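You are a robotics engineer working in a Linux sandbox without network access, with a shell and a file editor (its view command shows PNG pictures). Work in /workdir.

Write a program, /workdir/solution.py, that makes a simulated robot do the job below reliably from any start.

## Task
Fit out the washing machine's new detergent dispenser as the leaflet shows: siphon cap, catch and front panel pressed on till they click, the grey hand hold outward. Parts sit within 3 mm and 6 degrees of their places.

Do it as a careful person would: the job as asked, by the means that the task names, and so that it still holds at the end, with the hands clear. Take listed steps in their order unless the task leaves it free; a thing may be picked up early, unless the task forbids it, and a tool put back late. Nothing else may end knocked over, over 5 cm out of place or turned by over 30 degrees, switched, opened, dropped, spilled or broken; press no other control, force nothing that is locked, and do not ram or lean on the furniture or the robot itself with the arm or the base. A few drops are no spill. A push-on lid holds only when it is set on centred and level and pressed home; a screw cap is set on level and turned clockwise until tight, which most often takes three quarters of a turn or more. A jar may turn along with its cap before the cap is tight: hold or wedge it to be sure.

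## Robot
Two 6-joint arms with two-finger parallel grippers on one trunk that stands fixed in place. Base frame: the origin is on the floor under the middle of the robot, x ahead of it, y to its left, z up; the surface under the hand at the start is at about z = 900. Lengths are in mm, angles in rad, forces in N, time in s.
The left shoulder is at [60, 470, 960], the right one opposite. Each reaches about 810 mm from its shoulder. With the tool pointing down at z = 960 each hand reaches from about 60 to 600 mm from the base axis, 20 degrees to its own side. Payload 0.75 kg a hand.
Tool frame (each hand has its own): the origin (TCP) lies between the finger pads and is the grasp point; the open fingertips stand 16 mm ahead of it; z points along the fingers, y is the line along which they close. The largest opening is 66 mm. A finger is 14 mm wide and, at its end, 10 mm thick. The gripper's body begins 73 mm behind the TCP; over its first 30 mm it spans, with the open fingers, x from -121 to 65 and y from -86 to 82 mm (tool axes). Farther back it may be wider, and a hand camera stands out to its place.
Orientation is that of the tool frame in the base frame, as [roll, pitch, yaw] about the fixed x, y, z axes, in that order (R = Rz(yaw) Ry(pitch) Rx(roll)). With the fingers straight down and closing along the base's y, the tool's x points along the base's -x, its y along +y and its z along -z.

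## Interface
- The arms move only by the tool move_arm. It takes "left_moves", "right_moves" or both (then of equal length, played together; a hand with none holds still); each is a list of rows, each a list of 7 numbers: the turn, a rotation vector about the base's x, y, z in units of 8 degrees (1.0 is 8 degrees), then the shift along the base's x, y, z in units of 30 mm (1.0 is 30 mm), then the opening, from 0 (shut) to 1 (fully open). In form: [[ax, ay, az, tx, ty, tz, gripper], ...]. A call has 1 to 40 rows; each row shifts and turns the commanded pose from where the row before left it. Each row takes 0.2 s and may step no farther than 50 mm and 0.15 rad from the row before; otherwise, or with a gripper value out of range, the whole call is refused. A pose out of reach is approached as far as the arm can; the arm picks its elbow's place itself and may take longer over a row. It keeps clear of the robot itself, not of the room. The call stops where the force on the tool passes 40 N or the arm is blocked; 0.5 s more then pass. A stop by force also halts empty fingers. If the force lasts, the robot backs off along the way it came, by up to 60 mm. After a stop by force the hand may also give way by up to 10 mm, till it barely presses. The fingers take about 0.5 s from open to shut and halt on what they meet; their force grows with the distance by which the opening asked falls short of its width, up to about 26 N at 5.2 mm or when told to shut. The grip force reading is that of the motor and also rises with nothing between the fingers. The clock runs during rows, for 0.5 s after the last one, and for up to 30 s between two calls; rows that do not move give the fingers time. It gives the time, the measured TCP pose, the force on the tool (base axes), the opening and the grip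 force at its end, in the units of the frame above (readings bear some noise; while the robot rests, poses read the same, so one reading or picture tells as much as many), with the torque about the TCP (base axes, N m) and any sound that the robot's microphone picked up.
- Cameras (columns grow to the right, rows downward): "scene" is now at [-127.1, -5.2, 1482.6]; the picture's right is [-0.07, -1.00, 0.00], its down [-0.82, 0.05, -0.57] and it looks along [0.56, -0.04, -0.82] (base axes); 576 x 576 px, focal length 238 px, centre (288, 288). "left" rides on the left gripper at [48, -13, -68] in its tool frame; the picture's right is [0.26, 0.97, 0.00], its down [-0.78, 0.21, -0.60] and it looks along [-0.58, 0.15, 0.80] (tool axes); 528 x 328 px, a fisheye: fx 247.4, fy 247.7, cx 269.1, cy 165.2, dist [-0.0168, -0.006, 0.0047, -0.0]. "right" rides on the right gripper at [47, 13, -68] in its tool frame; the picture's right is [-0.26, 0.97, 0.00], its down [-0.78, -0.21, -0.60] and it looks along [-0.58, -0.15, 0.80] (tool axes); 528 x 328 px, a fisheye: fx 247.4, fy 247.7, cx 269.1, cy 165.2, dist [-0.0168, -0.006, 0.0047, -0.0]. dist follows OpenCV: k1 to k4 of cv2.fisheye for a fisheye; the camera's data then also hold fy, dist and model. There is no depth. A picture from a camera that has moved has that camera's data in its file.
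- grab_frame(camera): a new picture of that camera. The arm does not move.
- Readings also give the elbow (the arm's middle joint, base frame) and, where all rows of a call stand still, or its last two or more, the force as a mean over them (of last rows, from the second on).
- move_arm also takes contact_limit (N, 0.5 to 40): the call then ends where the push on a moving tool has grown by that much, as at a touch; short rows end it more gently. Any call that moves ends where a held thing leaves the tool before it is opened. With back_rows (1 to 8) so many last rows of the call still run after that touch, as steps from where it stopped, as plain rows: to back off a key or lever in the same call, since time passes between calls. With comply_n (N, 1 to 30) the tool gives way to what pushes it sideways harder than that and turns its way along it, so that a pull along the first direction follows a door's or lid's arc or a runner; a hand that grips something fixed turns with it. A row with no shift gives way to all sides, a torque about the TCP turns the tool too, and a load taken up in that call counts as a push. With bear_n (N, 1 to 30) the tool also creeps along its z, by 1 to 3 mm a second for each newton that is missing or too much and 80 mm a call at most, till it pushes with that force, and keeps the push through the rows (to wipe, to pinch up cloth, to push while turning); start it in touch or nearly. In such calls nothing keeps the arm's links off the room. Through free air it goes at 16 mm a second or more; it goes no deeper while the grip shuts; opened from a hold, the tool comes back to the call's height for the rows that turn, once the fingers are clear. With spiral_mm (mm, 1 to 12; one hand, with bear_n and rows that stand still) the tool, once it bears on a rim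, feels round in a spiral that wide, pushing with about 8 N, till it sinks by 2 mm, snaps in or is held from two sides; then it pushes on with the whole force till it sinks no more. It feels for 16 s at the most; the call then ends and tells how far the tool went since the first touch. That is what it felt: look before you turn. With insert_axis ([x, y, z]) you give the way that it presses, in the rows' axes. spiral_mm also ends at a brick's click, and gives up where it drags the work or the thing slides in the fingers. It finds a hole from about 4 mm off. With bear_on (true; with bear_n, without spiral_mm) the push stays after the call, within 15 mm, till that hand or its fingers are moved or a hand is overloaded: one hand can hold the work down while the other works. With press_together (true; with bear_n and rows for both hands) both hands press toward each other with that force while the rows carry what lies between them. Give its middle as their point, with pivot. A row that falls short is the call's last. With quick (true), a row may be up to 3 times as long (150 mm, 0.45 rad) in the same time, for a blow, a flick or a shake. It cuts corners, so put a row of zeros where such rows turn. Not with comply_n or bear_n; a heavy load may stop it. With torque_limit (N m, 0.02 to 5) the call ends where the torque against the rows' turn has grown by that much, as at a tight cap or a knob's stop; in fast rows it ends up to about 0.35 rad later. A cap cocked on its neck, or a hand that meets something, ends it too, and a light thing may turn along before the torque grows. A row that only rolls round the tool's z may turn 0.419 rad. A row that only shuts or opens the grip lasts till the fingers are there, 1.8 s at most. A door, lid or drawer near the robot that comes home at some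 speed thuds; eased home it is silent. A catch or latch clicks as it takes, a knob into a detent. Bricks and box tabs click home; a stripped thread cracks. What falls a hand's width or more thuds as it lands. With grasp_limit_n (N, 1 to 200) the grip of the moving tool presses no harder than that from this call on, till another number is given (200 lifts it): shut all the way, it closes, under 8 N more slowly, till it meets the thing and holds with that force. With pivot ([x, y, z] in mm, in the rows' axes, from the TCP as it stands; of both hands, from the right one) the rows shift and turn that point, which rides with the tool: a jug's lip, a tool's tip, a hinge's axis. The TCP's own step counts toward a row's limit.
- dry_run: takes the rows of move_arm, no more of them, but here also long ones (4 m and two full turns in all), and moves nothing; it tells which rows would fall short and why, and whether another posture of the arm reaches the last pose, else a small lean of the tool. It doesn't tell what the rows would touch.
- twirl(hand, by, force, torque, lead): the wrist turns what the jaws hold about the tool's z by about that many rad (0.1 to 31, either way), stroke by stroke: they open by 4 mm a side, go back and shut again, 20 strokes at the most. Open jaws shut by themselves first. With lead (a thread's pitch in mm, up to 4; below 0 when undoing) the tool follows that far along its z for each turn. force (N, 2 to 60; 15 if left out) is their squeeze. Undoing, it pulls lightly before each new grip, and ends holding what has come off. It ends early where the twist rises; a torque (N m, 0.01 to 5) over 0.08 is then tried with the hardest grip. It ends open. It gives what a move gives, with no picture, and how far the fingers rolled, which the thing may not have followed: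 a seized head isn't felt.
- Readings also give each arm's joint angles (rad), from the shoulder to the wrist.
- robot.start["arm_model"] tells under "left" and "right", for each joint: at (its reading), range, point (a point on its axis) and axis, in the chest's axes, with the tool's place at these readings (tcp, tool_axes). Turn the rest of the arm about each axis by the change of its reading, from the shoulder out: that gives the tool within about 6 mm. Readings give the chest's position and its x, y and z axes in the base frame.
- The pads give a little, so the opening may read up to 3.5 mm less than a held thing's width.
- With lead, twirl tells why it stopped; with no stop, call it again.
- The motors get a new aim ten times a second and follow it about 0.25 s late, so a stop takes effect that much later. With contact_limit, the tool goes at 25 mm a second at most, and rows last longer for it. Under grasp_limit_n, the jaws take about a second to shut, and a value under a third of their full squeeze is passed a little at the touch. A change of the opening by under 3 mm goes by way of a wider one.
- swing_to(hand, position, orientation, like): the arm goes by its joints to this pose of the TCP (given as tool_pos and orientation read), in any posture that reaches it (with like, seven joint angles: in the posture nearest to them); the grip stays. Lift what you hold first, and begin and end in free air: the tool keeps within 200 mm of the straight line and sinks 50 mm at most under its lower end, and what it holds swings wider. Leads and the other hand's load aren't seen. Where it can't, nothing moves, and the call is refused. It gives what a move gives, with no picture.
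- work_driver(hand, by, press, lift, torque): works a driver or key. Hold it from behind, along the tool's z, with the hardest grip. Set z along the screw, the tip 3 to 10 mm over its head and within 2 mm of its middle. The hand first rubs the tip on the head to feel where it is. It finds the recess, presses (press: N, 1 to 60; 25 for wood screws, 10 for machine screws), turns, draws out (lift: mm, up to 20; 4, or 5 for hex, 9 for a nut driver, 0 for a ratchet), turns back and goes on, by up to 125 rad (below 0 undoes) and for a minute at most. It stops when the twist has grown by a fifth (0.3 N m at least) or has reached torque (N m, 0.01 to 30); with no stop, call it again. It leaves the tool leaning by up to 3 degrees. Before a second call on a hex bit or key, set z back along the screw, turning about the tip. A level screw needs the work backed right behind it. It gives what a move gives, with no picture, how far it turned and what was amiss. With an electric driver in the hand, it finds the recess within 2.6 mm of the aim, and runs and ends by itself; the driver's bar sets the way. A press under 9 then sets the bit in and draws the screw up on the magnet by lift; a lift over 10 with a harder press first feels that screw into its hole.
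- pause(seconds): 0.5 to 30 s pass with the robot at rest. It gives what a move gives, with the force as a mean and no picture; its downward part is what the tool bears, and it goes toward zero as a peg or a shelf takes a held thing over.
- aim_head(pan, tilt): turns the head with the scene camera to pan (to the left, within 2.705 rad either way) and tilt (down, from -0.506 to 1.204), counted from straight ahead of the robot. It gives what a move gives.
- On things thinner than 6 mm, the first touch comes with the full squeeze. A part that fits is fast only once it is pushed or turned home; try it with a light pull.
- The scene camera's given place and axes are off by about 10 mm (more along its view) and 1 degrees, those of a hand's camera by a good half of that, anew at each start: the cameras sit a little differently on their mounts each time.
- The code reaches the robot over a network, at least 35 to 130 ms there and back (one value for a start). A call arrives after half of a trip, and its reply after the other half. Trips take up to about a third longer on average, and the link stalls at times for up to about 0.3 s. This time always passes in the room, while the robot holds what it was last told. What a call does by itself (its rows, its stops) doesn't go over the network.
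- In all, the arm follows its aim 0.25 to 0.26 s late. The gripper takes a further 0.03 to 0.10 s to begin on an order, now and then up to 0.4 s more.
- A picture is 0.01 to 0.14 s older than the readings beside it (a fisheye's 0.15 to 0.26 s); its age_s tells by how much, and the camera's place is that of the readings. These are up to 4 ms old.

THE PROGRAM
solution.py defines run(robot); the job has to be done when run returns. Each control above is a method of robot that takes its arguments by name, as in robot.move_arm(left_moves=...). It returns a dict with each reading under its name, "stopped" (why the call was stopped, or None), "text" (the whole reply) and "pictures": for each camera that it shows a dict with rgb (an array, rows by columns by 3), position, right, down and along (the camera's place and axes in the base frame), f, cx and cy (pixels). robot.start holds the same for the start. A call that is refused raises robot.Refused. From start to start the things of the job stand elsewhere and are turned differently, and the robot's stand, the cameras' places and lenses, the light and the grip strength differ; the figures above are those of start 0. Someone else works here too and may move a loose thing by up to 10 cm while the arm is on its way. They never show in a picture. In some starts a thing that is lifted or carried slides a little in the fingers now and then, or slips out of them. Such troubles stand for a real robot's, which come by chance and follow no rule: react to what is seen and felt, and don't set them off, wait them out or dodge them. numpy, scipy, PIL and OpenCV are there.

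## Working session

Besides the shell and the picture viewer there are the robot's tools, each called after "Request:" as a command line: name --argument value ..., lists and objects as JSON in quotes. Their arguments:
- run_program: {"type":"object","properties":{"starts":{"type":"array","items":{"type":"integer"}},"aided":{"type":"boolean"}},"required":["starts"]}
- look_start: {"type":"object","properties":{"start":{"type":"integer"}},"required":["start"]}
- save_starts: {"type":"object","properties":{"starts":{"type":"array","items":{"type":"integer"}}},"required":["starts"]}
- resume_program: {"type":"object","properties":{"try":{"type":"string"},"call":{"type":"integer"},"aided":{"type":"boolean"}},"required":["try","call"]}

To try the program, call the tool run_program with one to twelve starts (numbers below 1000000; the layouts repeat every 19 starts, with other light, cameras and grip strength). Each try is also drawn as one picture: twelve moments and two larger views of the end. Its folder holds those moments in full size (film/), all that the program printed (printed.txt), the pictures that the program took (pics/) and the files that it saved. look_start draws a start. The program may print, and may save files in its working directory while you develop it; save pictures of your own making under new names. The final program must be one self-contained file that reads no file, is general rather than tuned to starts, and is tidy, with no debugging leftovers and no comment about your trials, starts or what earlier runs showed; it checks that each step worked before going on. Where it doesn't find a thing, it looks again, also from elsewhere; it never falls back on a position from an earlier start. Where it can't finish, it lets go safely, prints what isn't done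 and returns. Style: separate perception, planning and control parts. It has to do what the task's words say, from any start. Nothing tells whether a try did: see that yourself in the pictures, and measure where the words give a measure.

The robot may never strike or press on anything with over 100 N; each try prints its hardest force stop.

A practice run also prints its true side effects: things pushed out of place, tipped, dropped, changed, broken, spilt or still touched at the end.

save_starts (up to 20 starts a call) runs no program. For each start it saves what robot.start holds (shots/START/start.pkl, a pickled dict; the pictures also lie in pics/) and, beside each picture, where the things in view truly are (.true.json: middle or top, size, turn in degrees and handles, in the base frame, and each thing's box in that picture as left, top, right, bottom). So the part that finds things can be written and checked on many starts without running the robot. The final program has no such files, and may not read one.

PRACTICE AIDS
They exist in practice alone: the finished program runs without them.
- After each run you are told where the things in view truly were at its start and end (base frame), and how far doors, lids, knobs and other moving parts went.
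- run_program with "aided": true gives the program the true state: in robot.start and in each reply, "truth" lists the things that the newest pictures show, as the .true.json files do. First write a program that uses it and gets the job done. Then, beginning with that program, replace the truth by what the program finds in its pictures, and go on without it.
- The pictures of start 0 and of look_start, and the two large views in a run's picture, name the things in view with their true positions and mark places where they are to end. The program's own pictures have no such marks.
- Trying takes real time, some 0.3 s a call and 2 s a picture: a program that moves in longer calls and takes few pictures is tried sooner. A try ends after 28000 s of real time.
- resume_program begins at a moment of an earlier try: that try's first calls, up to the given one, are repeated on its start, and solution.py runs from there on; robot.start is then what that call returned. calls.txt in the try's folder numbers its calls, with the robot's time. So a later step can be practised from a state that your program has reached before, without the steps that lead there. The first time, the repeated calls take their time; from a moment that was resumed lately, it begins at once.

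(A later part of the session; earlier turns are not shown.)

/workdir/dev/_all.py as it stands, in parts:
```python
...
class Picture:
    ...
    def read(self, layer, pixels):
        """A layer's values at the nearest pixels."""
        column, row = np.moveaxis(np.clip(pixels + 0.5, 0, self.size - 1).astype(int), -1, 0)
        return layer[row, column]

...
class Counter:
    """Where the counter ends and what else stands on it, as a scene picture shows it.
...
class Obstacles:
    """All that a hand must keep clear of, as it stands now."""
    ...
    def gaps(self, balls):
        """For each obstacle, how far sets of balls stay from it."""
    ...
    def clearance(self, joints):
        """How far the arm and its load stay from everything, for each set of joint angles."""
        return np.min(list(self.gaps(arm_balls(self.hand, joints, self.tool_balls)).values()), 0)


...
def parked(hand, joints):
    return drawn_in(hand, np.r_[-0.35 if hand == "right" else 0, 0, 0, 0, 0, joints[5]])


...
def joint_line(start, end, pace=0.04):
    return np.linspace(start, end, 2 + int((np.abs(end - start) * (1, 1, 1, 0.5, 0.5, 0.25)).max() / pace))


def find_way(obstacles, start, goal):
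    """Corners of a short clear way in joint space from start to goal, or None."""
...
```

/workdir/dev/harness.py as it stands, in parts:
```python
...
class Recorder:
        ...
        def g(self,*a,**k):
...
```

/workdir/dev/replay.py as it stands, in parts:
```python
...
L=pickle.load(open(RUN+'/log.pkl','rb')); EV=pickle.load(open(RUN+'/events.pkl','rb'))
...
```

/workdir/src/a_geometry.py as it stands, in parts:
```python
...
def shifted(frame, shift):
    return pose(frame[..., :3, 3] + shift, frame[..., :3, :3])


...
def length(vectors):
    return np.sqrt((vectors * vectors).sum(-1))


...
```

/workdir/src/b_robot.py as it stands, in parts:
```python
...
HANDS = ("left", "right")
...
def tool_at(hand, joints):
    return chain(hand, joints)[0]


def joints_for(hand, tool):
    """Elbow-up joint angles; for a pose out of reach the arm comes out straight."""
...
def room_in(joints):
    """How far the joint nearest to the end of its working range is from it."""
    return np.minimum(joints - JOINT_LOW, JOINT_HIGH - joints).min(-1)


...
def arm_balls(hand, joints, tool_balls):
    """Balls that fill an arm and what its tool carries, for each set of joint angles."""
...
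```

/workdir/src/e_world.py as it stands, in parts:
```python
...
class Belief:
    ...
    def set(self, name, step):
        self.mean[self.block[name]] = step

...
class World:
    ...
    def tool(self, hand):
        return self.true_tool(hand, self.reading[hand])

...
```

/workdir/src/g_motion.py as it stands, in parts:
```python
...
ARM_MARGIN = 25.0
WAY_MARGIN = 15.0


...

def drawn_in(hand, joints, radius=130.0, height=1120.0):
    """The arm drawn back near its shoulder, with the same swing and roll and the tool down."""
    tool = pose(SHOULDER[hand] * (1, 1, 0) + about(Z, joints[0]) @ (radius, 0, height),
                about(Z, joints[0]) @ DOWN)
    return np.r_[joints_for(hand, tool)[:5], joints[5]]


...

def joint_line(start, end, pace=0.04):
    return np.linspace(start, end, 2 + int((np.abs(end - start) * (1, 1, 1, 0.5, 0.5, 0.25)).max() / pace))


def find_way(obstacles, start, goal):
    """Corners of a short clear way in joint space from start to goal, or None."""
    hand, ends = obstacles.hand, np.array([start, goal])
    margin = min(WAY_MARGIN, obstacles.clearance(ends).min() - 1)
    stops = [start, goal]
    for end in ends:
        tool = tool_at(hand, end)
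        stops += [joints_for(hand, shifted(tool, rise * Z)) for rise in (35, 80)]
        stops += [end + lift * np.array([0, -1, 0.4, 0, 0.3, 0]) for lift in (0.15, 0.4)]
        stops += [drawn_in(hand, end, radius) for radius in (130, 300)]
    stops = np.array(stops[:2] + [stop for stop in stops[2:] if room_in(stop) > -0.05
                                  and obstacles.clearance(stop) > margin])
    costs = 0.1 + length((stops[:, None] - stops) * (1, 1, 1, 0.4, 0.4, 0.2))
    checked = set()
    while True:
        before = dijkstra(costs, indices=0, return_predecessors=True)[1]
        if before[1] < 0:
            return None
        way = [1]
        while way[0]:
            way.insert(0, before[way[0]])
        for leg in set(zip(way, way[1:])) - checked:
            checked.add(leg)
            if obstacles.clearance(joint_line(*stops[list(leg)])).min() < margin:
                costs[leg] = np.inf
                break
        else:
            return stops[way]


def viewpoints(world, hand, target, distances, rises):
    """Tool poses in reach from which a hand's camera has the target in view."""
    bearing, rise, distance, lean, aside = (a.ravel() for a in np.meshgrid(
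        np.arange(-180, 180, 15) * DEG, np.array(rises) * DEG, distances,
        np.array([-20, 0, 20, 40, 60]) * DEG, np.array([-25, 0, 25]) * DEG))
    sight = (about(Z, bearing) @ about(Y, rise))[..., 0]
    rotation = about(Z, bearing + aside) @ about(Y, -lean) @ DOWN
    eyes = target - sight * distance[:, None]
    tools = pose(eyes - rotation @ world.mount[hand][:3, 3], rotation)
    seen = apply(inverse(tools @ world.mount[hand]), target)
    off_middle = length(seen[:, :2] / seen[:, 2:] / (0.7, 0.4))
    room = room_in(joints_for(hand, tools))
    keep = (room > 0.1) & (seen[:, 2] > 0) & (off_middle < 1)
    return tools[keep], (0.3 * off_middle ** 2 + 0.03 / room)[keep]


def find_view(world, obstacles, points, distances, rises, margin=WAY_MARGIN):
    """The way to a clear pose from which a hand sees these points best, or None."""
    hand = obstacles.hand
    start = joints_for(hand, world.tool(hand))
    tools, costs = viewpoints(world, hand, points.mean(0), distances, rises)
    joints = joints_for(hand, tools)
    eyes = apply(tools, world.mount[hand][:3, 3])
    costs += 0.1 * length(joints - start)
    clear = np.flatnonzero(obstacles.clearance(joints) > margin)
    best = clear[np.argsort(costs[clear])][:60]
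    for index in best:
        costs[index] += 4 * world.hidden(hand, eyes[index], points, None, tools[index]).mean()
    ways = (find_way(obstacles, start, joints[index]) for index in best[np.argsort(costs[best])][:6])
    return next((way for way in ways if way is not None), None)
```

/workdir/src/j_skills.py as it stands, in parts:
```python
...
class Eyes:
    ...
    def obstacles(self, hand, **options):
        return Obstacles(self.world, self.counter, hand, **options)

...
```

```bash
cd /workdir; head -40 runs/018_start0/log.txt | cut -c1-170; echo; grep -vE "\] see |aligned" runs/018_start22/log.txt | cut -c1-150 | head -70; cat dev/replay.py | head -70
```

```text
[4 t=9] see s dispe ok q=0.92 s=2 n=257 d=855 err [23.4 2.8 -0. -0.1]
[4 t=9] see s front ok q=0.92 s=0 n=75 d=767 err [21.4 4.7 -0.2 0. ]
[4 t=9] see s cover ok q=0.82 s=0 n=33 d=889 err [23.6 4.3 -0.2 -1.5]
[4 t=9] see s catch ok q=0.54 s=0 n=17 d=847 err [26.9 -0.3 0.2 38.5]
[4 t=9] see s sipho ok q=0.81 s=0 n=18 d=864 err [24.7 3.4 0.1 0. ]
[4 t=9] see s flap ok q=0.74 s=1 n=18 d=886 err [21.9 5.3 0. -7.8]
[6 t=23] see l dispe ok q=0.94 s=6 n=752 d=269 err [1.5 7.9 -0. 2.9]
[8 t=34] see r front ok q=0.90 s=1 n=194 d=210 err [-0.9 2.9 -0.2 -0.6]
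[8 t=34] see r sipho ok q=0.83 s=0 n=56 d=290 err [0.3 1.3 0.2 0. ]
[10 t=42] see r cover ok q=0.87 s=1 n=171 d=200 err [-1. -1.7 -0.2 -0.6]
[10 t=42] see r catch ok q=0.77 s=3 n=70 d=211 err [-2.5 -3.7 0.1 1.4]
[10 t=42] see r sipho ok q=0.83 s=1 n=46 d=203 err [-2. -2.7 0.2 0. ]
[10 t=42] see r flap ok q=0.88 s=2 n=67 d=261 err [-6.7 -1.9 -0. 0.4]
[10 t=42] see s dispe ok q=0.92 s=10 n=249 d=856 err [9.4 8. 0. 1.5] step [4.4 -18.4 15.7 0.6 1.4 2.3]
[10 t=42] see s front ok q=0.89 s=20 n=74 d=771 err [4. 1.4 -0.1 -1. ] step [-5.9 -13.8 11.8 0.2 -0.2 -0.5]
[10 t=42] see s cover ok q=0.80 s=4 n=33 d=893 err [2.7 -0.1 -0. -0.7]
[10 t=42] see s catch ok q=0.72 s=0 n=16 d=848 err [2.8 0.6 0.1 0.9]
[10 t=42] see s sipho ok q=0.81 s=0 n=18 d=866 err [2.8 0.7 0.2 0. ]
[10 t=42] see s flap ok q=0.73 s=0 n=19 d=892 err [1. 0.8 -0. 1. ]
[10 t=42] MOVE front panel right  [368. -240.] 120 lean 0
[10 t=42] MOVE front panel right  [368. -240.] 120 lean 0
[10 t=42] MOVE front panel right  [368. -240.] 120 lean 0
[10 t=42] MOVE front panel right  [368. -240.] 120 lean 0
[10 t=42] MOVE front panel right  [368. -240.] 120 lean 0
[10 t=42] MOVE front panel right  [368. -240.] 120 lean 0
[10 t=42] MOVE front panel right  [368. -240.] 120 lean 0
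[10 t=42] MOVE front panel right  [368. -240.] 120 lean 0
[10 t=42] MOVE front panel right  [368. -240.] 120 lean 0
[10 t=42] MOVE front panel right  [368. -240.] 120 lean 0
[10 t=42] MOVE front panel right  [368. -240.] 120 lean 0
[10 t=42] MOVE front panel right  [368. -240.] 120 lean 0
[10 t=42] MOVE front panel right  [368. -240.] 120 lean 0
[10 t=42] MOVE front panel right  [368. -240.] 120 lean 0
[10 t=42] MOVE front panel right  [368. -240.] 120 lean 0
[10 t=42] MOVE front panel right  [368. -240.] 120 lean 0
[10 t=42] MOVE front panel right  [368. -240.] 120 lean 0
[10 t=42] MOVE front panel right  [368. -240.] 120 lean 0
[10 t=42] MOVE front panel right  [368. -240.] 120 lean 0
[10 t=42] MOVE front panel right  [368. -240.] 120 lean 0
[10 t=42] MOVE front panel right  [368. -240.] 120 lean 0

[10 t=50] MOVE siphon cap right  [318. -210.] 30 lean 0
[21 t=70] closed 17.9 29.8
[31 t=82] MOVE front panel left  [318. 240.] 0 lean 24
[51 t=116] closed 25.2 29.2
[61 t=133] MOVE dispenser left  [393. -30.] -105 lean 12
[70 t=143] closed 2.4 29.2
[75 t=154] MOVE flap right fits [33. -40.3] -180 lean 12
[85 t=177] closed 9.0 29.5
[113 t=207] IN flap [2.4 -0. 35.4 0.2 -0.7 0.2] F [1.4 2.2 5.4] 9.0
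[114 t=210] down [6.3 -1.6 -0.6 0. -0.7 -0.1] F [4.8 13.8 15.2] 9.0
[118 t=216] !! TRUTH white detergent dispenser moved [-4. -6. 0.] 1 to [388. -36. 925.]
[118 t=216] SEATED flap False [0.7 -0.4 -0. 0.3 -0.2 0. ] F [0.7 0.5 -9. ] 20.0
[118 t=216] MOVE siphon cap right fits [81. 13.5] 30 lean 12
[128 t=228] closed 17.2 27.9
[140 t=243] IN siphon cap [-0.3 0.1 22.7 -0.3 -0.5 0.4] F [-3.7 -3.6 1.6] 17.3
[141 t=246] down [-0.6 0.8 1.1 0.3 0.4 0.4] F [3.9 4.1 9.7] 17.3
[142 t=247] !! None ['heard: snap']
[142 t=247] push 7 [-0.2 0.6 -1. 0.3 0.4 0.3] F [9.8 10.2 17.2] 17.5
[146 t=252] SEATED siphon cap True [0.2 -0.4 0.1 -1.5 -0.8 -0. ] F [1.4 1.5 -8. ] 28.3
[146 t=252] MOVE cover right fits [-32. 13.4] 180 lean 24
[158 t=267] closed 9.1 29.2
[183 t=293] JAM cover [-0.1 0.4 6.7 0.2 -0.4 0.1] F [3.1 0.1 5.9] 9.1
[192 t=302] IN cover [-0.5 -0.1 5.2 -0. -0.1 0. ] F [0.1 -2.8 5.1] 9.1
[193 t=303] down [-1.3 -0.1 0.1 0.2 0.4 0.2] F [10.7 11.3 13.6] 9.1
[197 t=308] SEATED cover False [-1. -1.2 0.6 -0.6 -0.5 -0.1] F [-0.9 0.3 -8.3] 20.0
[197 t=308] MOVE catch right fits [88. 53.5] 180 lean 12
[206 t=319] closed 16.2 29.1
[220 t=333] IN catch [0.3 0.1 4.6 -0.2 -0.6 -0.3] F [-0.4 -1. 3.7] 16.2
[221 t=334] !! None ['heard: snap']
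[221 t=334] down [-0.3 0.4 -1.1 -0.1 0.2 -0.1] F [10.1 8.4 13.9] 16.2
[225 t=339] SEATED catch True [0.1 -0. -0.4 0.6 -1.5 -0.3] F [0.8 0.2 -8.6] 27.1
[225 t=339] MOVE front panel left fits [-108. -0.] 0 lean 24
[235 t=358] closed 25.2 29.0
[245 t=371] IN front panel [-1.1 0.3 21.7 -0.5 0.4 -0.2] F [0.3 -1.7 4.6] 25.1
[246 t=373] !! None ['heard: snap']
[246 t=373] down [-0.9 1.4 0.9 0.3 -0.2 0. ] F [5.7 -9.6 13.1] 25.1
[250 t=378] SEATED front panel True [-0.4 0.2 0.5 -0.5 -0.3 0.2] F [-2.3 1.1 -9.9] 36.3
"""replay.py RUN [-p a,b,c (calls to draw)] [-l last] [-z zoom box] [-x extra.py]: feeds recorded events to the present perception."""
import sys,glob
args=sys.argv[1:]; RUN='/workdir/runs/'+args[0]; opt=lambda k,d=None: args[args.index(k)+1] if k in args else d
src=''.join(open(f).read() for f in sorted(glob.glob('/workdir/src/*.py')))
src=src.replace('def run(robot)','def job(robot)')+'\nimport sys,glob\n'+open('/workdir/dev/tools.py').read()+'\n'+open('/workdir/dev/harness.py').read()
open('/workdir/dev/_all.py','w').write(src); exec(compile(src,'/workdir/dev/_all.py','exec'))
def fat(r):
    r=dict(r)
    if 'pictures' in r: r['pictures']={c:{**p,'rgb':cv2.imdecode(p['rgb'],1)} for c,p in r['pictures'].items()}
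    return r
L=pickle.load(open(RUN+'/log.pkl','rb')); EV=pickle.load(open(RUN+'/events.pkl','rb'))
DRAW=[int(x) for x in opt('-p','').split(',') if x]; LAST=int(opt('-l',max(DRAW,default=10**6))); ims={}
def PICS(W,pic,kind,ma):
    if REC.n in DRAW:
        sc=float(opt('-s',2.6)); im=overlay(W,pic,sc,flip=False); b=[int(int(v)*sc) for v in opt('-b','120,0,400,260').split(',')]; im=im[b[1]:b[3],b[0]:b[2]].copy()
        cv2.putText(im,f'{REC.n} {kind} q={ma.quality:.2f}',(4,16),0,.55,(0,255,255),2); ims[REC.n]=im
class Fake: Refused=RuntimeError; start=fat(L[0][2])
Recorder.slim=lambda s,r:None; REC=Recorder(Fake); _hook(); BY={k.name:k for k in (*KINDS,STAND)}; P={}; W=World.__new__(World)
def dec(a,first):
    if a[0]=='K': return BY[a[1]]
    if a[0]=='P': return P[a[1],a[2]]
    if a[0]=='R': r=fat(L[REC.n][2]); return r['pictures'][first] if isinstance(first,str) else r
    if a[0]=='D': return {dec(k,None):v for k,v in a[1]}
    return a[1]
if opt('-x'): exec(open(opt('-x')).read())
for n,name,a,k in EV:
    if n>LAST: break
    while REC.n<n: REC.n+=1; REC.note(L[REC.n][0],L[REC.n][2])
    if name=='say': say('#',a[0]); continue
    a=[dec(x,a[0][1] if name=='develop' else None) for x in a]
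    if name in('track','locate') and a[1] not in W.things: continue
    r=getattr(W,name)(*a,**k)
    if name=='develop': P[r.name,r.n]=r
if ims: grid(list(ims.values()),'/workdir/view/a.png',int(opt('-c',3 if len(ims)>4 else 2)))
if 'after' in globals(): after()
```

```bash
cd /workdir; cat > /tmp/x.py <<'E'
def after():
    pic=P['scene',4]
    C=Counter(W,pic)
    for hand in HANDS:
        j=joints_for(hand,W.tool(hand)); print(hand,'joints',j.round(2).tolist(),W.tool(hand)[:3,3])
        ob=Obstacles(W,C,hand); g=parked(hand,j); print('goal',g.round(2).tolist(),tool_at(hand,g)[:3,3])
        for q in (j,g): print({k:round(float(v),1) for k,v in ob.gaps(arm_balls(hand,q,ob.tool_balls)).items()})
        print(ob.clearance(joint_line(j,g)).round(0))
        w=find_way(ob,j,g); print(None if w is None else w.round(2).tolist())
        if w is None:
            for q in joint_line(j,g)[::3]: print(tool_at(hand,q)[:3,3],{k:round(float(v),1) for k,v in ob.gaps(arm_balls(hand,q,ob.tool_balls)).items()})
    h=(C.room<0).sum(2)
    im=cv2.resize(np.uint8(np.clip(h*8,0,255))[::-1,::-1],None,fx=5,fy=5,interpolation=cv2.INTER_NEAREST)
    cv2.imwrite('/workdir/view/b.png',im)
    cv2.imwrite('/workdir/view/c.png',cv2.resize(np.uint8(pic.rgb)[...,::-1],None,fx=1.6,fy=1.6))
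E
python3 dev/replay.py 018_start0 -l 10 -x /tmp/x.py > /tmp/o.txt 2>&1; grep -v "see \|MOVE" /tmp/o.txt | cut -c1-260 | head -50
```

```text
left joints [-0.76, 0.34, 1.06, 0.07, 1.76, -0.42] [ 394.6  168.1 1073.4]
goal [0.0, -0.73, 1.97, 0.0, 1.9, -0.42] [ 190.  470. 1120.]
{'counter': 106.8, 'clutter': 40.5, dispenser: 105.2, front panel: 197.2, cover: 396.0, catch: 449.0, siphon cap: 304.6, flap: 507.7, flap stand: 510.5, 'arm': 204.3}
{'counter': 187.3, 'clutter': 13.3, dispenser: 301.1, front panel: 496.8, cover: 737.5, catch: 768.4, siphon cap: 640.9, flap: 843.0, flap stand: 839.7, 'arm': 559.4}
[ 40.  31.  21.   2. -11. -17. -21. -31. -31. -29. -29. -29. -29. -29. -29. -29. -29. -29. -29. -19.  -9.   1.  10.  15.  15.  16.   9.  13.]
None
[ 394.6  168.1 1073.4] {'counter': 106.8, 'clutter': 40.5, dispenser: 105.2, front panel: 197.2, cover: 396.0, catch: 449.0, siphon cap: 304.6, flap: 507.7, flap stand: 510.5, 'arm': 204.3}
[ 392.5  216.9 1095.3] {'counter': 111.7, 'clutter': 2.2, dispenser: 126.6, front panel: 248.5, cover: 447.3, catch: 503.2, siphon cap: 355.0, flap: 561.9, flap stand: 564.8, 'arm': 256.8}
[ 383.2  264.1 1113.2] {'counter': 118.2, 'clutter': -21.0, dispenser: 144.9, front panel: 296.0, cover: 497.6, catch: 554.3, siphon cap: 404.4, flap: 613.8, flap stand: 616.4, 'arm': 308.4}
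[ 367.2  308.5 1126.9] {'counter': 126.3, 'clutter': -29.0, dispenser: 162.5, front panel: 339.4, cover: 545.3, catch: 601.4, siphon cap: 451.2, flap: 662.3, flap stand: 664.4, 'arm': 357.5}
[ 345.5  349.  1136.5] {'counter': 135.5, 'clutter': -29.0, dispenser: 185.7, front panel: 378.4, cover: 589.5, catch: 643.7, siphon cap: 494.5, flap: 706.5, flap stand: 707.9, 'arm': 403.1}
[ 319.1  384.6 1141.6] {'counter': 145.6, 'clutter': -29.0, dispenser: 211.3, front panel: 412.9, cover: 629.3, catch: 679.9, siphon cap: 533.7, flap: 745.8, flap stand: 746.5, 'arm': 444.4}
[ 289.1  414.8 1142.5] {'counter': 156.2, 'clutter': -29.0, dispenser: 236.8, front panel: 442.6, cover: 664.4, catch: 710.2, siphon cap: 568.1, flap: 778.5, flap stand: 778.1, 'arm': 481.1}
[ 256.7  439.2 1139.1] {'counter': 166.9, 'clutter': 1.0, dispenser: 260.8, front panel: 467.1, cover: 694.4, catch: 735.0, siphon cap: 597.6, flap: 805.4, flap stand: 804.1, 'arm': 512.9}
[ 223.3  457.5 1131.5] {'counter': 177.4, 'clutter': 15.0, dispenser: 282.4, front panel: 484.3, cover: 719.1, catch: 754.4, siphon cap: 622.0, flap: 826.8, flap stand: 824.6, 'arm': 538.9}
[ 190.  470. 1120.] {'counter': 187.3, 'clutter': 13.3, dispenser: 301.1, front panel: 496.8, cover: 737.5, catch: 768.4, siphon cap: 640.9, flap: 843.0, flap stand: 839.7, 'arm': 559.4}
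right joints [0.54, 0.3, 1.35, 0.0, 1.51, 0.62] [ 439.1 -240.8 1005.2]
goal [-0.35, -0.73, 1.97, 0.0, 1.9, 0.62] [ 182.1 -514.6 1120. ]
{'counter': 88.9, 'clutter': 120.8, dispenser: 209.4, front panel: 54.3, cover: 61.6, catch: 91.6, siphon cap: 53.9, flap: 123.4, flap stand: 127.4, 'arm': 204.3}
{'counter': 184.5, 'clutter': 201.0, dispenser: 550.4, front panel: 353.4, cover: 334.7, catch: 270.9, siphon cap: 433.1, flap: 212.5, flap stand: 232.3, 'arm': 513.2}
[ 54.  66.  80.  87.  81.  78.  81.  86.  93. 100. 106. 113. 118. 121. 125. 130. 135. 142. 149. 157. 165. 170. 173. 176. 179. 182. 184.]
[[0.54, 0.3, 1.35, 0.0, 1.51, 0.62], [-0.35, -0.73, 1.97, 0.0, 1.9, 0.62]]
```

View /workdir/view/c.png

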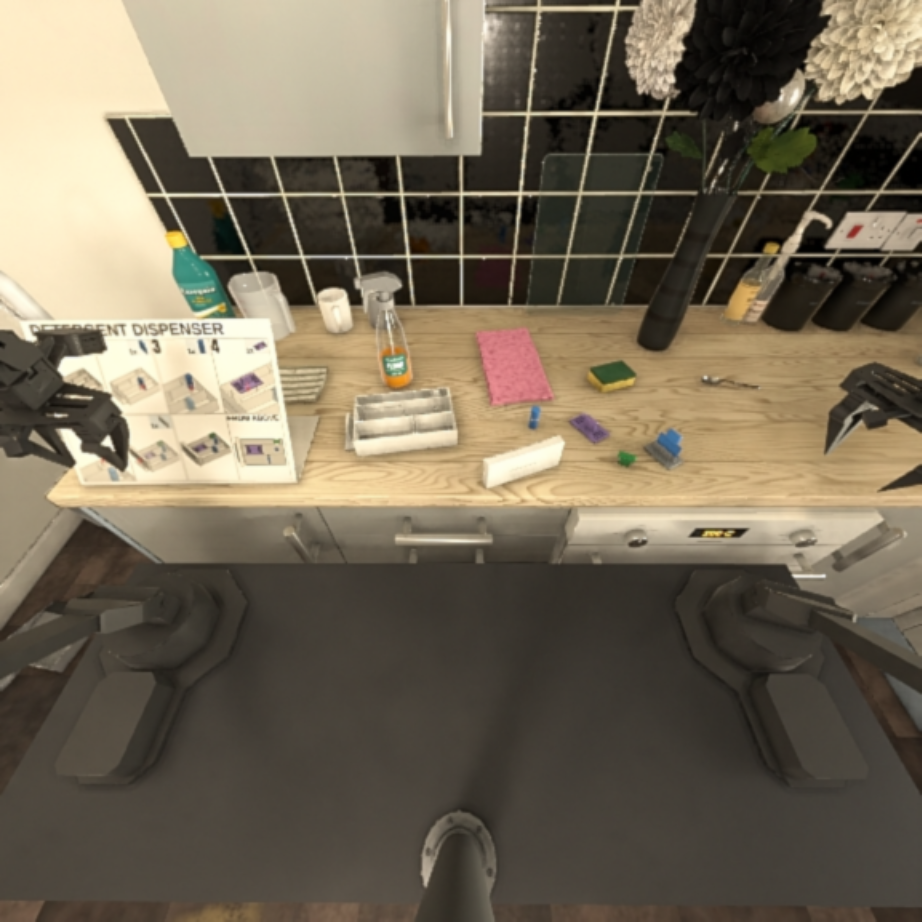

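View /workdir/view/b.png

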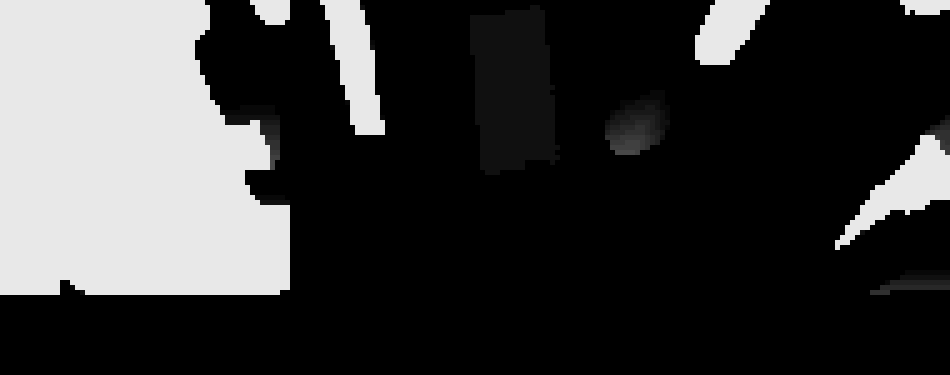

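```bash
cd /workdir; python3 - <<'E'
import re
p='src/g_motion.py'; s=open(p).read()
a=s.index('def find_way'); b=s.index('def viewpoints')
s=s[:a]+'''def find_way(obstacles, start, goal):
    """Corners of a short way in joint space from start to goal that keeps as well clear of
    everything as it can, or None if each way would touch something."""
    hand, ends = obstacles.hand, np.array([start, goal])
    least = min(LEAST_MARGIN, obstacles.clearance(ends).min() - 3)
    stops = [start, goal]
    for end in ends:
        tool = tool_at(hand, end)
        stops += [joints_for(hand, shifted(tool, rise * Z)) for rise in (35, 80)]
        stops += [end + lift * np.array([0, -1, 0.4, 0, 0.3, 0]) for lift in (0.15, 0.4)]
        stops += [drawn_in(hand, end, radius) for radius in (100, 200, 300)]
    stops = np.array(stops[:2] + [stop for stop in stops[2:] if room_in(stop) > -0.05
                                  and obstacles.clearance(stop) > least])
    costs = 0.1 + length((stops[:, None] - stops) * (1, 1, 1, 0.4, 0.4, 0.2))
    checked = set()
    while True:
        before = dijkstra(costs, indices=0, return_predecessors=True)[1]
        if before[1] < 0:
            return None
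        way = [1]
        while way[0]:
            way.insert(0, before[way[0]])
        legs = set(zip(way, way[1:])) - checked
        if not legs:
            return stops[way]
        checked |= legs
        for leg in legs:
            room = obstacles.clearance(joint_line(*stops[list(leg)]))[1:]
            tight = 0.005 * (np.maximum(WAY_MARGIN - room, 0) ** 2).sum()
            costs[leg] += tight if room.min() > least else np.inf


'''+s[b:]
s=s.replace("WAY_MARGIN = 15.0\n","WAY_MARGIN, LEAST_MARGIN = 22.0, 4.0  # wanted and needed on a way\n")
s=s.replace("def find_view(world, obstacles, points, distances, rises, margin=WAY_MARGIN):","def find_view(world, obstacles, points, distances, rises, margin):")
open(p,'w').write(s)
E
cat >> /tmp/x.py <<'E'
    import time; t=time.time(); w=find_way(Obstacles(W,C,'left'),joints_for('left',W.tool('left')),parked('left',joints_for('left',W.tool('left')))); print(time.time()-t)
    ob=Obstacles(W,C,'left')
    for a,b in zip(w,w[1:]): print(ob.clearance(joint_line(a,b)).round(0))
E
python3 dev/replay.py 018_start0 -l 10 -x /tmp/x.py > /tmp/o.txt 2>&1; grep -v "see \|MOVE" /tmp/o.txt | cut -c1-260 | head -50
```

```text
left joints [-0.76, 0.34, 1.06, 0.07, 1.76, -0.42] [ 394.6  168.1 1073.4]
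goal [0.0, -0.73, 1.97, 0.0, 1.9, -0.42] [ 190.  470. 1120.]
{'counter': 106.8, 'clutter': 40.5, dispenser: 105.2, front panel: 197.2, cover: 396.0, catch: 449.0, siphon cap: 304.6, flap: 507.7, flap stand: 510.5, 'arm': 204.3}
{'counter': 187.3, 'clutter': 13.3, dispenser: 301.1, front panel: 496.8, cover: 737.5, catch: 768.4, siphon cap: 640.9, flap: 843.0, flap stand: 839.7, 'arm': 559.4}
[ 40.  31.  21.   2. -11. -17. -21. -31. -31. -29. -29. -29. -29. -29. -29. -29. -29. -29. -29. -19.  -9.   1.  10.  15.  15.  16.   9.  13.]
None
[ 394.6  168.1 1073.4] {'counter': 106.8, 'clutter': 40.5, dispenser: 105.2, front panel: 197.2, cover: 396.0, catch: 449.0, siphon cap: 304.6, flap: 507.7, flap stand: 510.5, 'arm': 204.3}
[ 392.5  216.9 1095.3] {'counter': 111.7, 'clutter': 2.2, dispenser: 126.6, front panel: 248.5, cover: 447.3, catch: 503.2, siphon cap: 355.0, flap: 561.9, flap stand: 564.8, 'arm': 256.8}
[ 383.2  264.1 1113.2] {'counter': 118.2, 'clutter': -21.0, dispenser: 144.9, front panel: 296.0, cover: 497.6, catch: 554.3, siphon cap: 404.4, flap: 613.8, flap stand: 616.4, 'arm': 308.4}
[ 367.2  308.5 1126.9] {'counter': 126.3, 'clutter': -29.0, dispenser: 162.5, front panel: 339.4, cover: 545.3, catch: 601.4, siphon cap: 451.2, flap: 662.3, flap stand: 664.4, 'arm': 357.5}
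[ 345.5  349.  1136.5] {'counter': 135.5, 'clutter': -29.0, dispenser: 185.7, front panel: 378.4, cover: 589.5, catch: 643.7, siphon cap: 494.5, flap: 706.5, flap stand: 707.9, 'arm': 403.1}
[ 319.1  384.6 1141.6] {'counter': 145.6, 'clutter': -29.0, dispenser: 211.3, front panel: 412.9, cover: 629.3, catch: 679.9, siphon cap: 533.7, flap: 745.8, flap stand: 746.5, 'arm': 444.4}
[ 289.1  414.8 1142.5] {'counter': 156.2, 'clutter': -29.0, dispenser: 236.8, front panel: 442.6, cover: 664.4, catch: 710.2, siphon cap: 568.1, flap: 778.5, flap stand: 778.1, 'arm': 481.1}
[ 256.7  439.2 1139.1] {'counter': 166.9, 'clutter': 1.0, dispenser: 260.8, front panel: 467.1, cover: 694.4, catch: 735.0, siphon cap: 597.6, flap: 805.4, flap stand: 804.1, 'arm': 512.9}
[ 223.3  457.5 1131.5] {'counter': 177.4, 'clutter': 15.0, dispenser: 282.4, front panel: 484.3, cover: 719.1, catch: 754.4, siphon cap: 622.0, flap: 826.8, flap stand: 824.6, 'arm': 538.9}
[ 190.  470. 1120.] {'counter': 187.3, 'clutter': 13.3, dispenser: 301.1, front panel: 496.8, cover: 737.5, catch: 768.4, siphon cap: 640.9, flap: 843.0, flap stand: 839.7, 'arm': 559.4}
right joints [0.54, 0.3, 1.35, 0.0, 1.51, 0.62] [ 439.1 -240.8 1005.2]
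goal [-0.35, -0.73, 1.97, 0.0, 1.9, 0.62] [ 182.1 -514.6 1120. ]
{'counter': 88.9, 'clutter': 120.8, dispenser: 209.4, front panel: 54.3, cover: 61.6, catch: 91.6, siphon cap: 53.9, flap: 123.4, flap stand: 127.4, 'arm': 204.3}
{'counter': 184.5, 'clutter': 201.0, dispenser: 550.4, front panel: 353.4, cover: 334.7, catch: 270.9, siphon cap: 433.1, flap: 212.5, flap stand: 232.3, 'arm': 513.2}
[ 54.  66.  80.  87.  81.  78.  81.  86.  93. 100. 106. 113. 118. 121. 125. 130. 135. 142. 149. 157. 165. 170. 173. 176. 179. 182. 184.]
[[0.54, 0.3, 1.35, 0.0, 1.51, 0.62], [-0.35, -0.73, 1.97, 0.0, 1.9, 0.62]]
0.5934548377990723
Traceback (most recent call last):
  File "/workdir/dev/replay.py", line 35, in <module>
    if 'after' in globals(): after()
                             ~~~~~^^
  File "<string>", line 18, in after
TypeError: 'NoneType' object is not subscriptable
```

```bash
cd /workdir; cat > /tmp/x.py <<'E'
def after():
    pic=P['scene',4]
    C=Counter(W,pic); hand='left'; print('edge',C.edge)
    ob=Obstacles(W,C,hand); j=joints_for(hand,W.tool(hand))
    for r,h in ((70,1120),(100,1120),(130,1120),(100,1080),(130,1060),(200,1120)):
        for roll in (-0.42,0,1.5):
            qs=np.array([drawn_in(hand,np.r_[s,0,0,0,0,roll],r,h) for s in np.arange(-1,0.1,.1)])
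            print(r,h,roll,qs[0].round(2).tolist(),round(room_in(qs[0]),2),ob.clearance(qs).round(0))
    for r in (100,130,200,300): print(r,ob.clearance(joint_line(j,drawn_in(hand,j,r))).round(0))
    for i in range(1,7):
        print(i,L[i][0],L[i][2].get('left_tool_pos'))
E
python3 dev/replay.py 018_start0 -l 10 -x /tmp/x.py > /tmp/o.txt 2>&1; grep -v "see \|MOVE" /tmp/o.txt | cut -c1-260 | head -50
```

```text
edge 273.0
70 1120 -0.42 [-1.0, -0.91, 2.04, 0.0, 2.02, -0.42] 0.08 [94. 85. 76. 67. 67. 58. 58. 58. 58. 58. 58.]
70 1120 0 [-1.0, -0.91, 2.04, 0.0, 2.02, 0.0] 0.08 [101. 101.  94.  85.  76.  67.  67.  58.  58.  49.  49.]
70 1120 1.5 [-1.0, -0.91, 2.04, 0.0, 2.02, 1.5] 0.08 [101. 101. 101.  94.  94.  85.  85.  75.  75.  75.  75.]
100 1120 -0.42 [-1.0, -0.82, 2.01, 0.0, 1.95, -0.42] 0.15 [76. 67. 58. 49. 41. 33. 33. 33. 33. 33. 33.]
100 1120 0 [-1.0, -0.82, 2.01, 0.0, 1.95, 0.0] 0.15 [94. 85. 75. 67. 58. 49. 41. 33. 33. 26. 26.]
100 1120 1.5 [-1.0, -0.82, 2.01, 0.0, 1.95, 1.5] 0.15 [101.  94.  85.  75.  65.  65.  56.  56.  46.  46.  46.]
130 1120 -0.42 [-1.0, -0.73, 1.97, 0.0, 1.9, -0.42] 0.2 [71. 51. 41. 33. 26. 19. 13. 13. 13. 13. 13.]
130 1120 0 [-1.0, -0.73, 1.97, 0.0, 1.9, 0.0] 0.2 [75. 65. 56. 51. 33. 26. 19. 13. 13.  9.  9.]
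130 1120 1.5 [-1.0, -0.73, 1.97, 0.0, 1.9, 1.5] 0.2 [98. 75. 65. 56. 46. 37. 28. 28. 19. 19. 19.]
100 1080 -0.42 [-1.0, -0.86, 2.17, 0.0, 1.84, -0.42] 0.26 [66. 55. 46. 36. 26. 16. 16. 16. 16. 16. 16.]
100 1080 0 [-1.0, -0.86, 2.17, 0.0, 1.84, 0.0] 0.26 [91. 81. 66. 55. 46. 36. 26. 16. 16.  6.  6.]
100 1080 1.5 [-1.0, -0.86, 2.17, 0.0, 1.84, 1.5] 0.26 [101.  91.  81.  71.  61.  61.  51.  51.  41.  41.  41.]
130 1060 -0.42 [-1.0, -0.77, 2.2, 0.0, 1.72, -0.42] 0.38 [ 59.  37.  25.  15.   5.  -5. -15. -15. -15. -15. -15.]
130 1060 0 [-1.0, -0.77, 2.2, 0.0, 1.72, 0.0] 0.38 [ 71.  61.  50.  37.  15.   5.  -5. -15. -15. -25. -25.]
130 1060 1.5 [-1.0, -0.77, 2.2, 0.0, 1.72, 1.5] 0.38 [94. 71. 61. 51. 41. 31. 21. 21. 11. 11. 11.]
200 1120 -0.42 [-1.0, -0.5, 1.84, 0.0, 1.8, -0.42] 0.3 [ 46.  37.  21.   7.   5.   5.   5.   3.  -3. -11. -11.]
200 1120 0 [-1.0, -0.5, 1.84, 0.0, 1.8, 0.0] 0.3 [40. 28. 19.  3.  3. -3. -3. -3. -3. -3.  3.]
200 1120 1.5 [-1.0, -0.5, 1.84, 0.0, 1.8, 1.5] 0.3 [ 75.  56.  34.  12.  -2.  -7. -11. -21. -21. -31. -31.]
100 [ 40.  41.  31.  32.  24.  15.  11.  18.  11.   6.   1.  -7.  -7. -12.  -7.  -5.   4.  12.  22.  32.  36.  40.  41.  34.  38.  36.  33.  40.  47.  49.  58.]
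130 [40. 41. 31. 32. 24. 15. 11. 11. 11.  6.  2. -7. -7. -7. -3. -7.  3. 11. 21. 31. 32. 30. 32. 25. 30. 34. 33. 33.]
200 [40. 41. 41. 32. 22. 15. 15. 11.  3. -3. -1. -1. -9. -7. -7. -1. -7.  2. 10. 11. 18. 14. 12.]
300 [40. 41. 41. 32. 22. 22. 15.  6. -3.  3. -3. -6. -7. -7. -9.]
1 move_arm [187.1, 471.4, 1125.7]
2 move_arm [186.6, 471.5, 1124.9]
3 aim_head [186.4, 471.5, 1124.8]
4 grab_frame None
5 move_arm [387.0, 171.2, 1071.5]
6 grab_frame None
```

```bash
cd /workdir; python3 - <<'E'
p='src/g_motion.py'; s=open(p).read()
a=s.index('def find_way'); b=s.index('def viewpoints')
s=s[:a]+'''def stops_near(hand, joints):
    """Joint angles worth passing through on the way from or to these."""
    tool = tool_at(hand, joints)
    stops = [joints_for(hand, shifted(tool, rise * Z)) for rise in (35, 80)]
    stops += [joints + lift * np.array([0, -1, 0.4, 0, 0.3, 0]) for lift in (0.15, 0.4)]
    stops += [drawn_in(hand, joints, radius) for radius in (110, 220, 330)]
    swings = np.array([0, -0.3, 0.3])[:, None, None] * np.eye(6)[0]
    return (stops + swings).reshape(-1, 6)


def find_way(obstacles, start, goal):
    """Corners of a short way in joint space from start to goal that keeps as well clear of
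    everything as it can, or None if each way would touch something."""
    hand, ends = obstacles.hand, np.array([start, goal])
    at_ends = obstacles.clearance(ends)
    least = min(LEAST_MARGIN, at_ends.min() - 3)
    stops = np.vstack([stops_near(hand, end) for end in ends])
    stops = np.vstack([ends, stops[(room_in(stops) > -0.05) & (obstacles.clearance(stops) > least)]])
    costs = 0.1 + joint_distance(stops[:, None], stops)
    checked = set()
    while True:
        before = dijkstra(costs, indices=0, return_predecessors=True)[1]
        if before[1] < 0:
            return None
        way = [1]
        while way[0]:
            way.insert(0, before[way[0]])
        legs = set(zip(way, way[1:])) - checked
        if not legs:
            return stops[way]
        checked |= legs
        for leg in legs:
            line = joint_line(*stops[list(leg)])
            room = obstacles.clearance(line)
            wanted = np.minimum((at_ends + 60 * joint_distance(line[:, None], ends)).min(1), WAY_MARGIN)
            tight = 0.005 * (np.maximum(wanted - room, 0) ** 2).sum()
            costs[leg] += tight if room.min() > least else np.inf


'''+s[b:]
s=s.replace('''def joint_line(start, end, pace=0.04):
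    return np.linspace(start, end, 2 + int((np.abs(end - start) * (1, 1, 1, 0.5, 0.5, 0.25)).max() / pace))
''','''def joint_distance(start, end):
    return length((end - start) * (1, 1, 1, 0.4, 0.4, 0.2))


def joint_line(start, end):
    return np.linspace(start, end, 2 + int(joint_distance(start, end) / 0.04))
''')
s=s.replace("radius=130.0","radius=110.0")
open(p,'w').write(s)
E
cat > /tmp/x.py <<'E'
def after():
    pic=P['scene',4]
    C=Counter(W,pic)
    import time
    for hand in HANDS:
        ob=Obstacles(W,C,hand); j=joints_for(hand,W.tool(hand)); t=time.time(); w=find_way(ob,j,parked(hand,j)); print(time.time()-t, w.round(2).tolist())
        for a,b in zip(w,w[1:]): print(ob.clearance(joint_line(a,b)).round(0))
E
python3 dev/replay.py 018_start0 -l 10 -x /tmp/x.py > /tmp/o.txt 2>&1; grep -v "see \|MOVE" /tmp/o.txt | cut -c1-260 | head -50
```

```text
0.6047079563140869 [[-0.76, 0.34, 1.06, 0.07, 1.76, -0.42], [-1.06, -0.06, 1.22, 0.07, 1.88, -0.42], [-0.3, -0.74, 1.85, 0.0, 2.03, -0.42], [0.0, -0.79, 2.0, 0.0, 1.93, -0.42]]
[40. 46. 52. 53. 53. 56. 59. 64. 69. 70. 77. 78. 81. 91. 90.]
[90. 85. 73. 64. 57. 48. 42. 37. 33. 30. 25. 29. 28. 28. 30. 38. 38. 41. 48. 49. 58. 57. 65. 65. 55. 57. 57. 59. 50. 53. 53. 49.]
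[49. 49. 49. 41. 41. 33. 33. 33. 26. 26.]
0.03904986381530762 [[0.54, 0.3, 1.35, 0.0, 1.51, 0.62], [-0.35, -0.79, 2.0, 0.0, 1.93, 0.62]]
[ 54.  62.  70.  80.  90.  85.  82.  81.  81.  83.  87.  91.  96. 100. 105. 109. 114. 119. 122. 125. 127. 130. 133. 136. 140. 145. 150. 155. 160. 165. 170. 172. 174. 176. 178. 180. 182.
 184. 186. 187. 189.]
```

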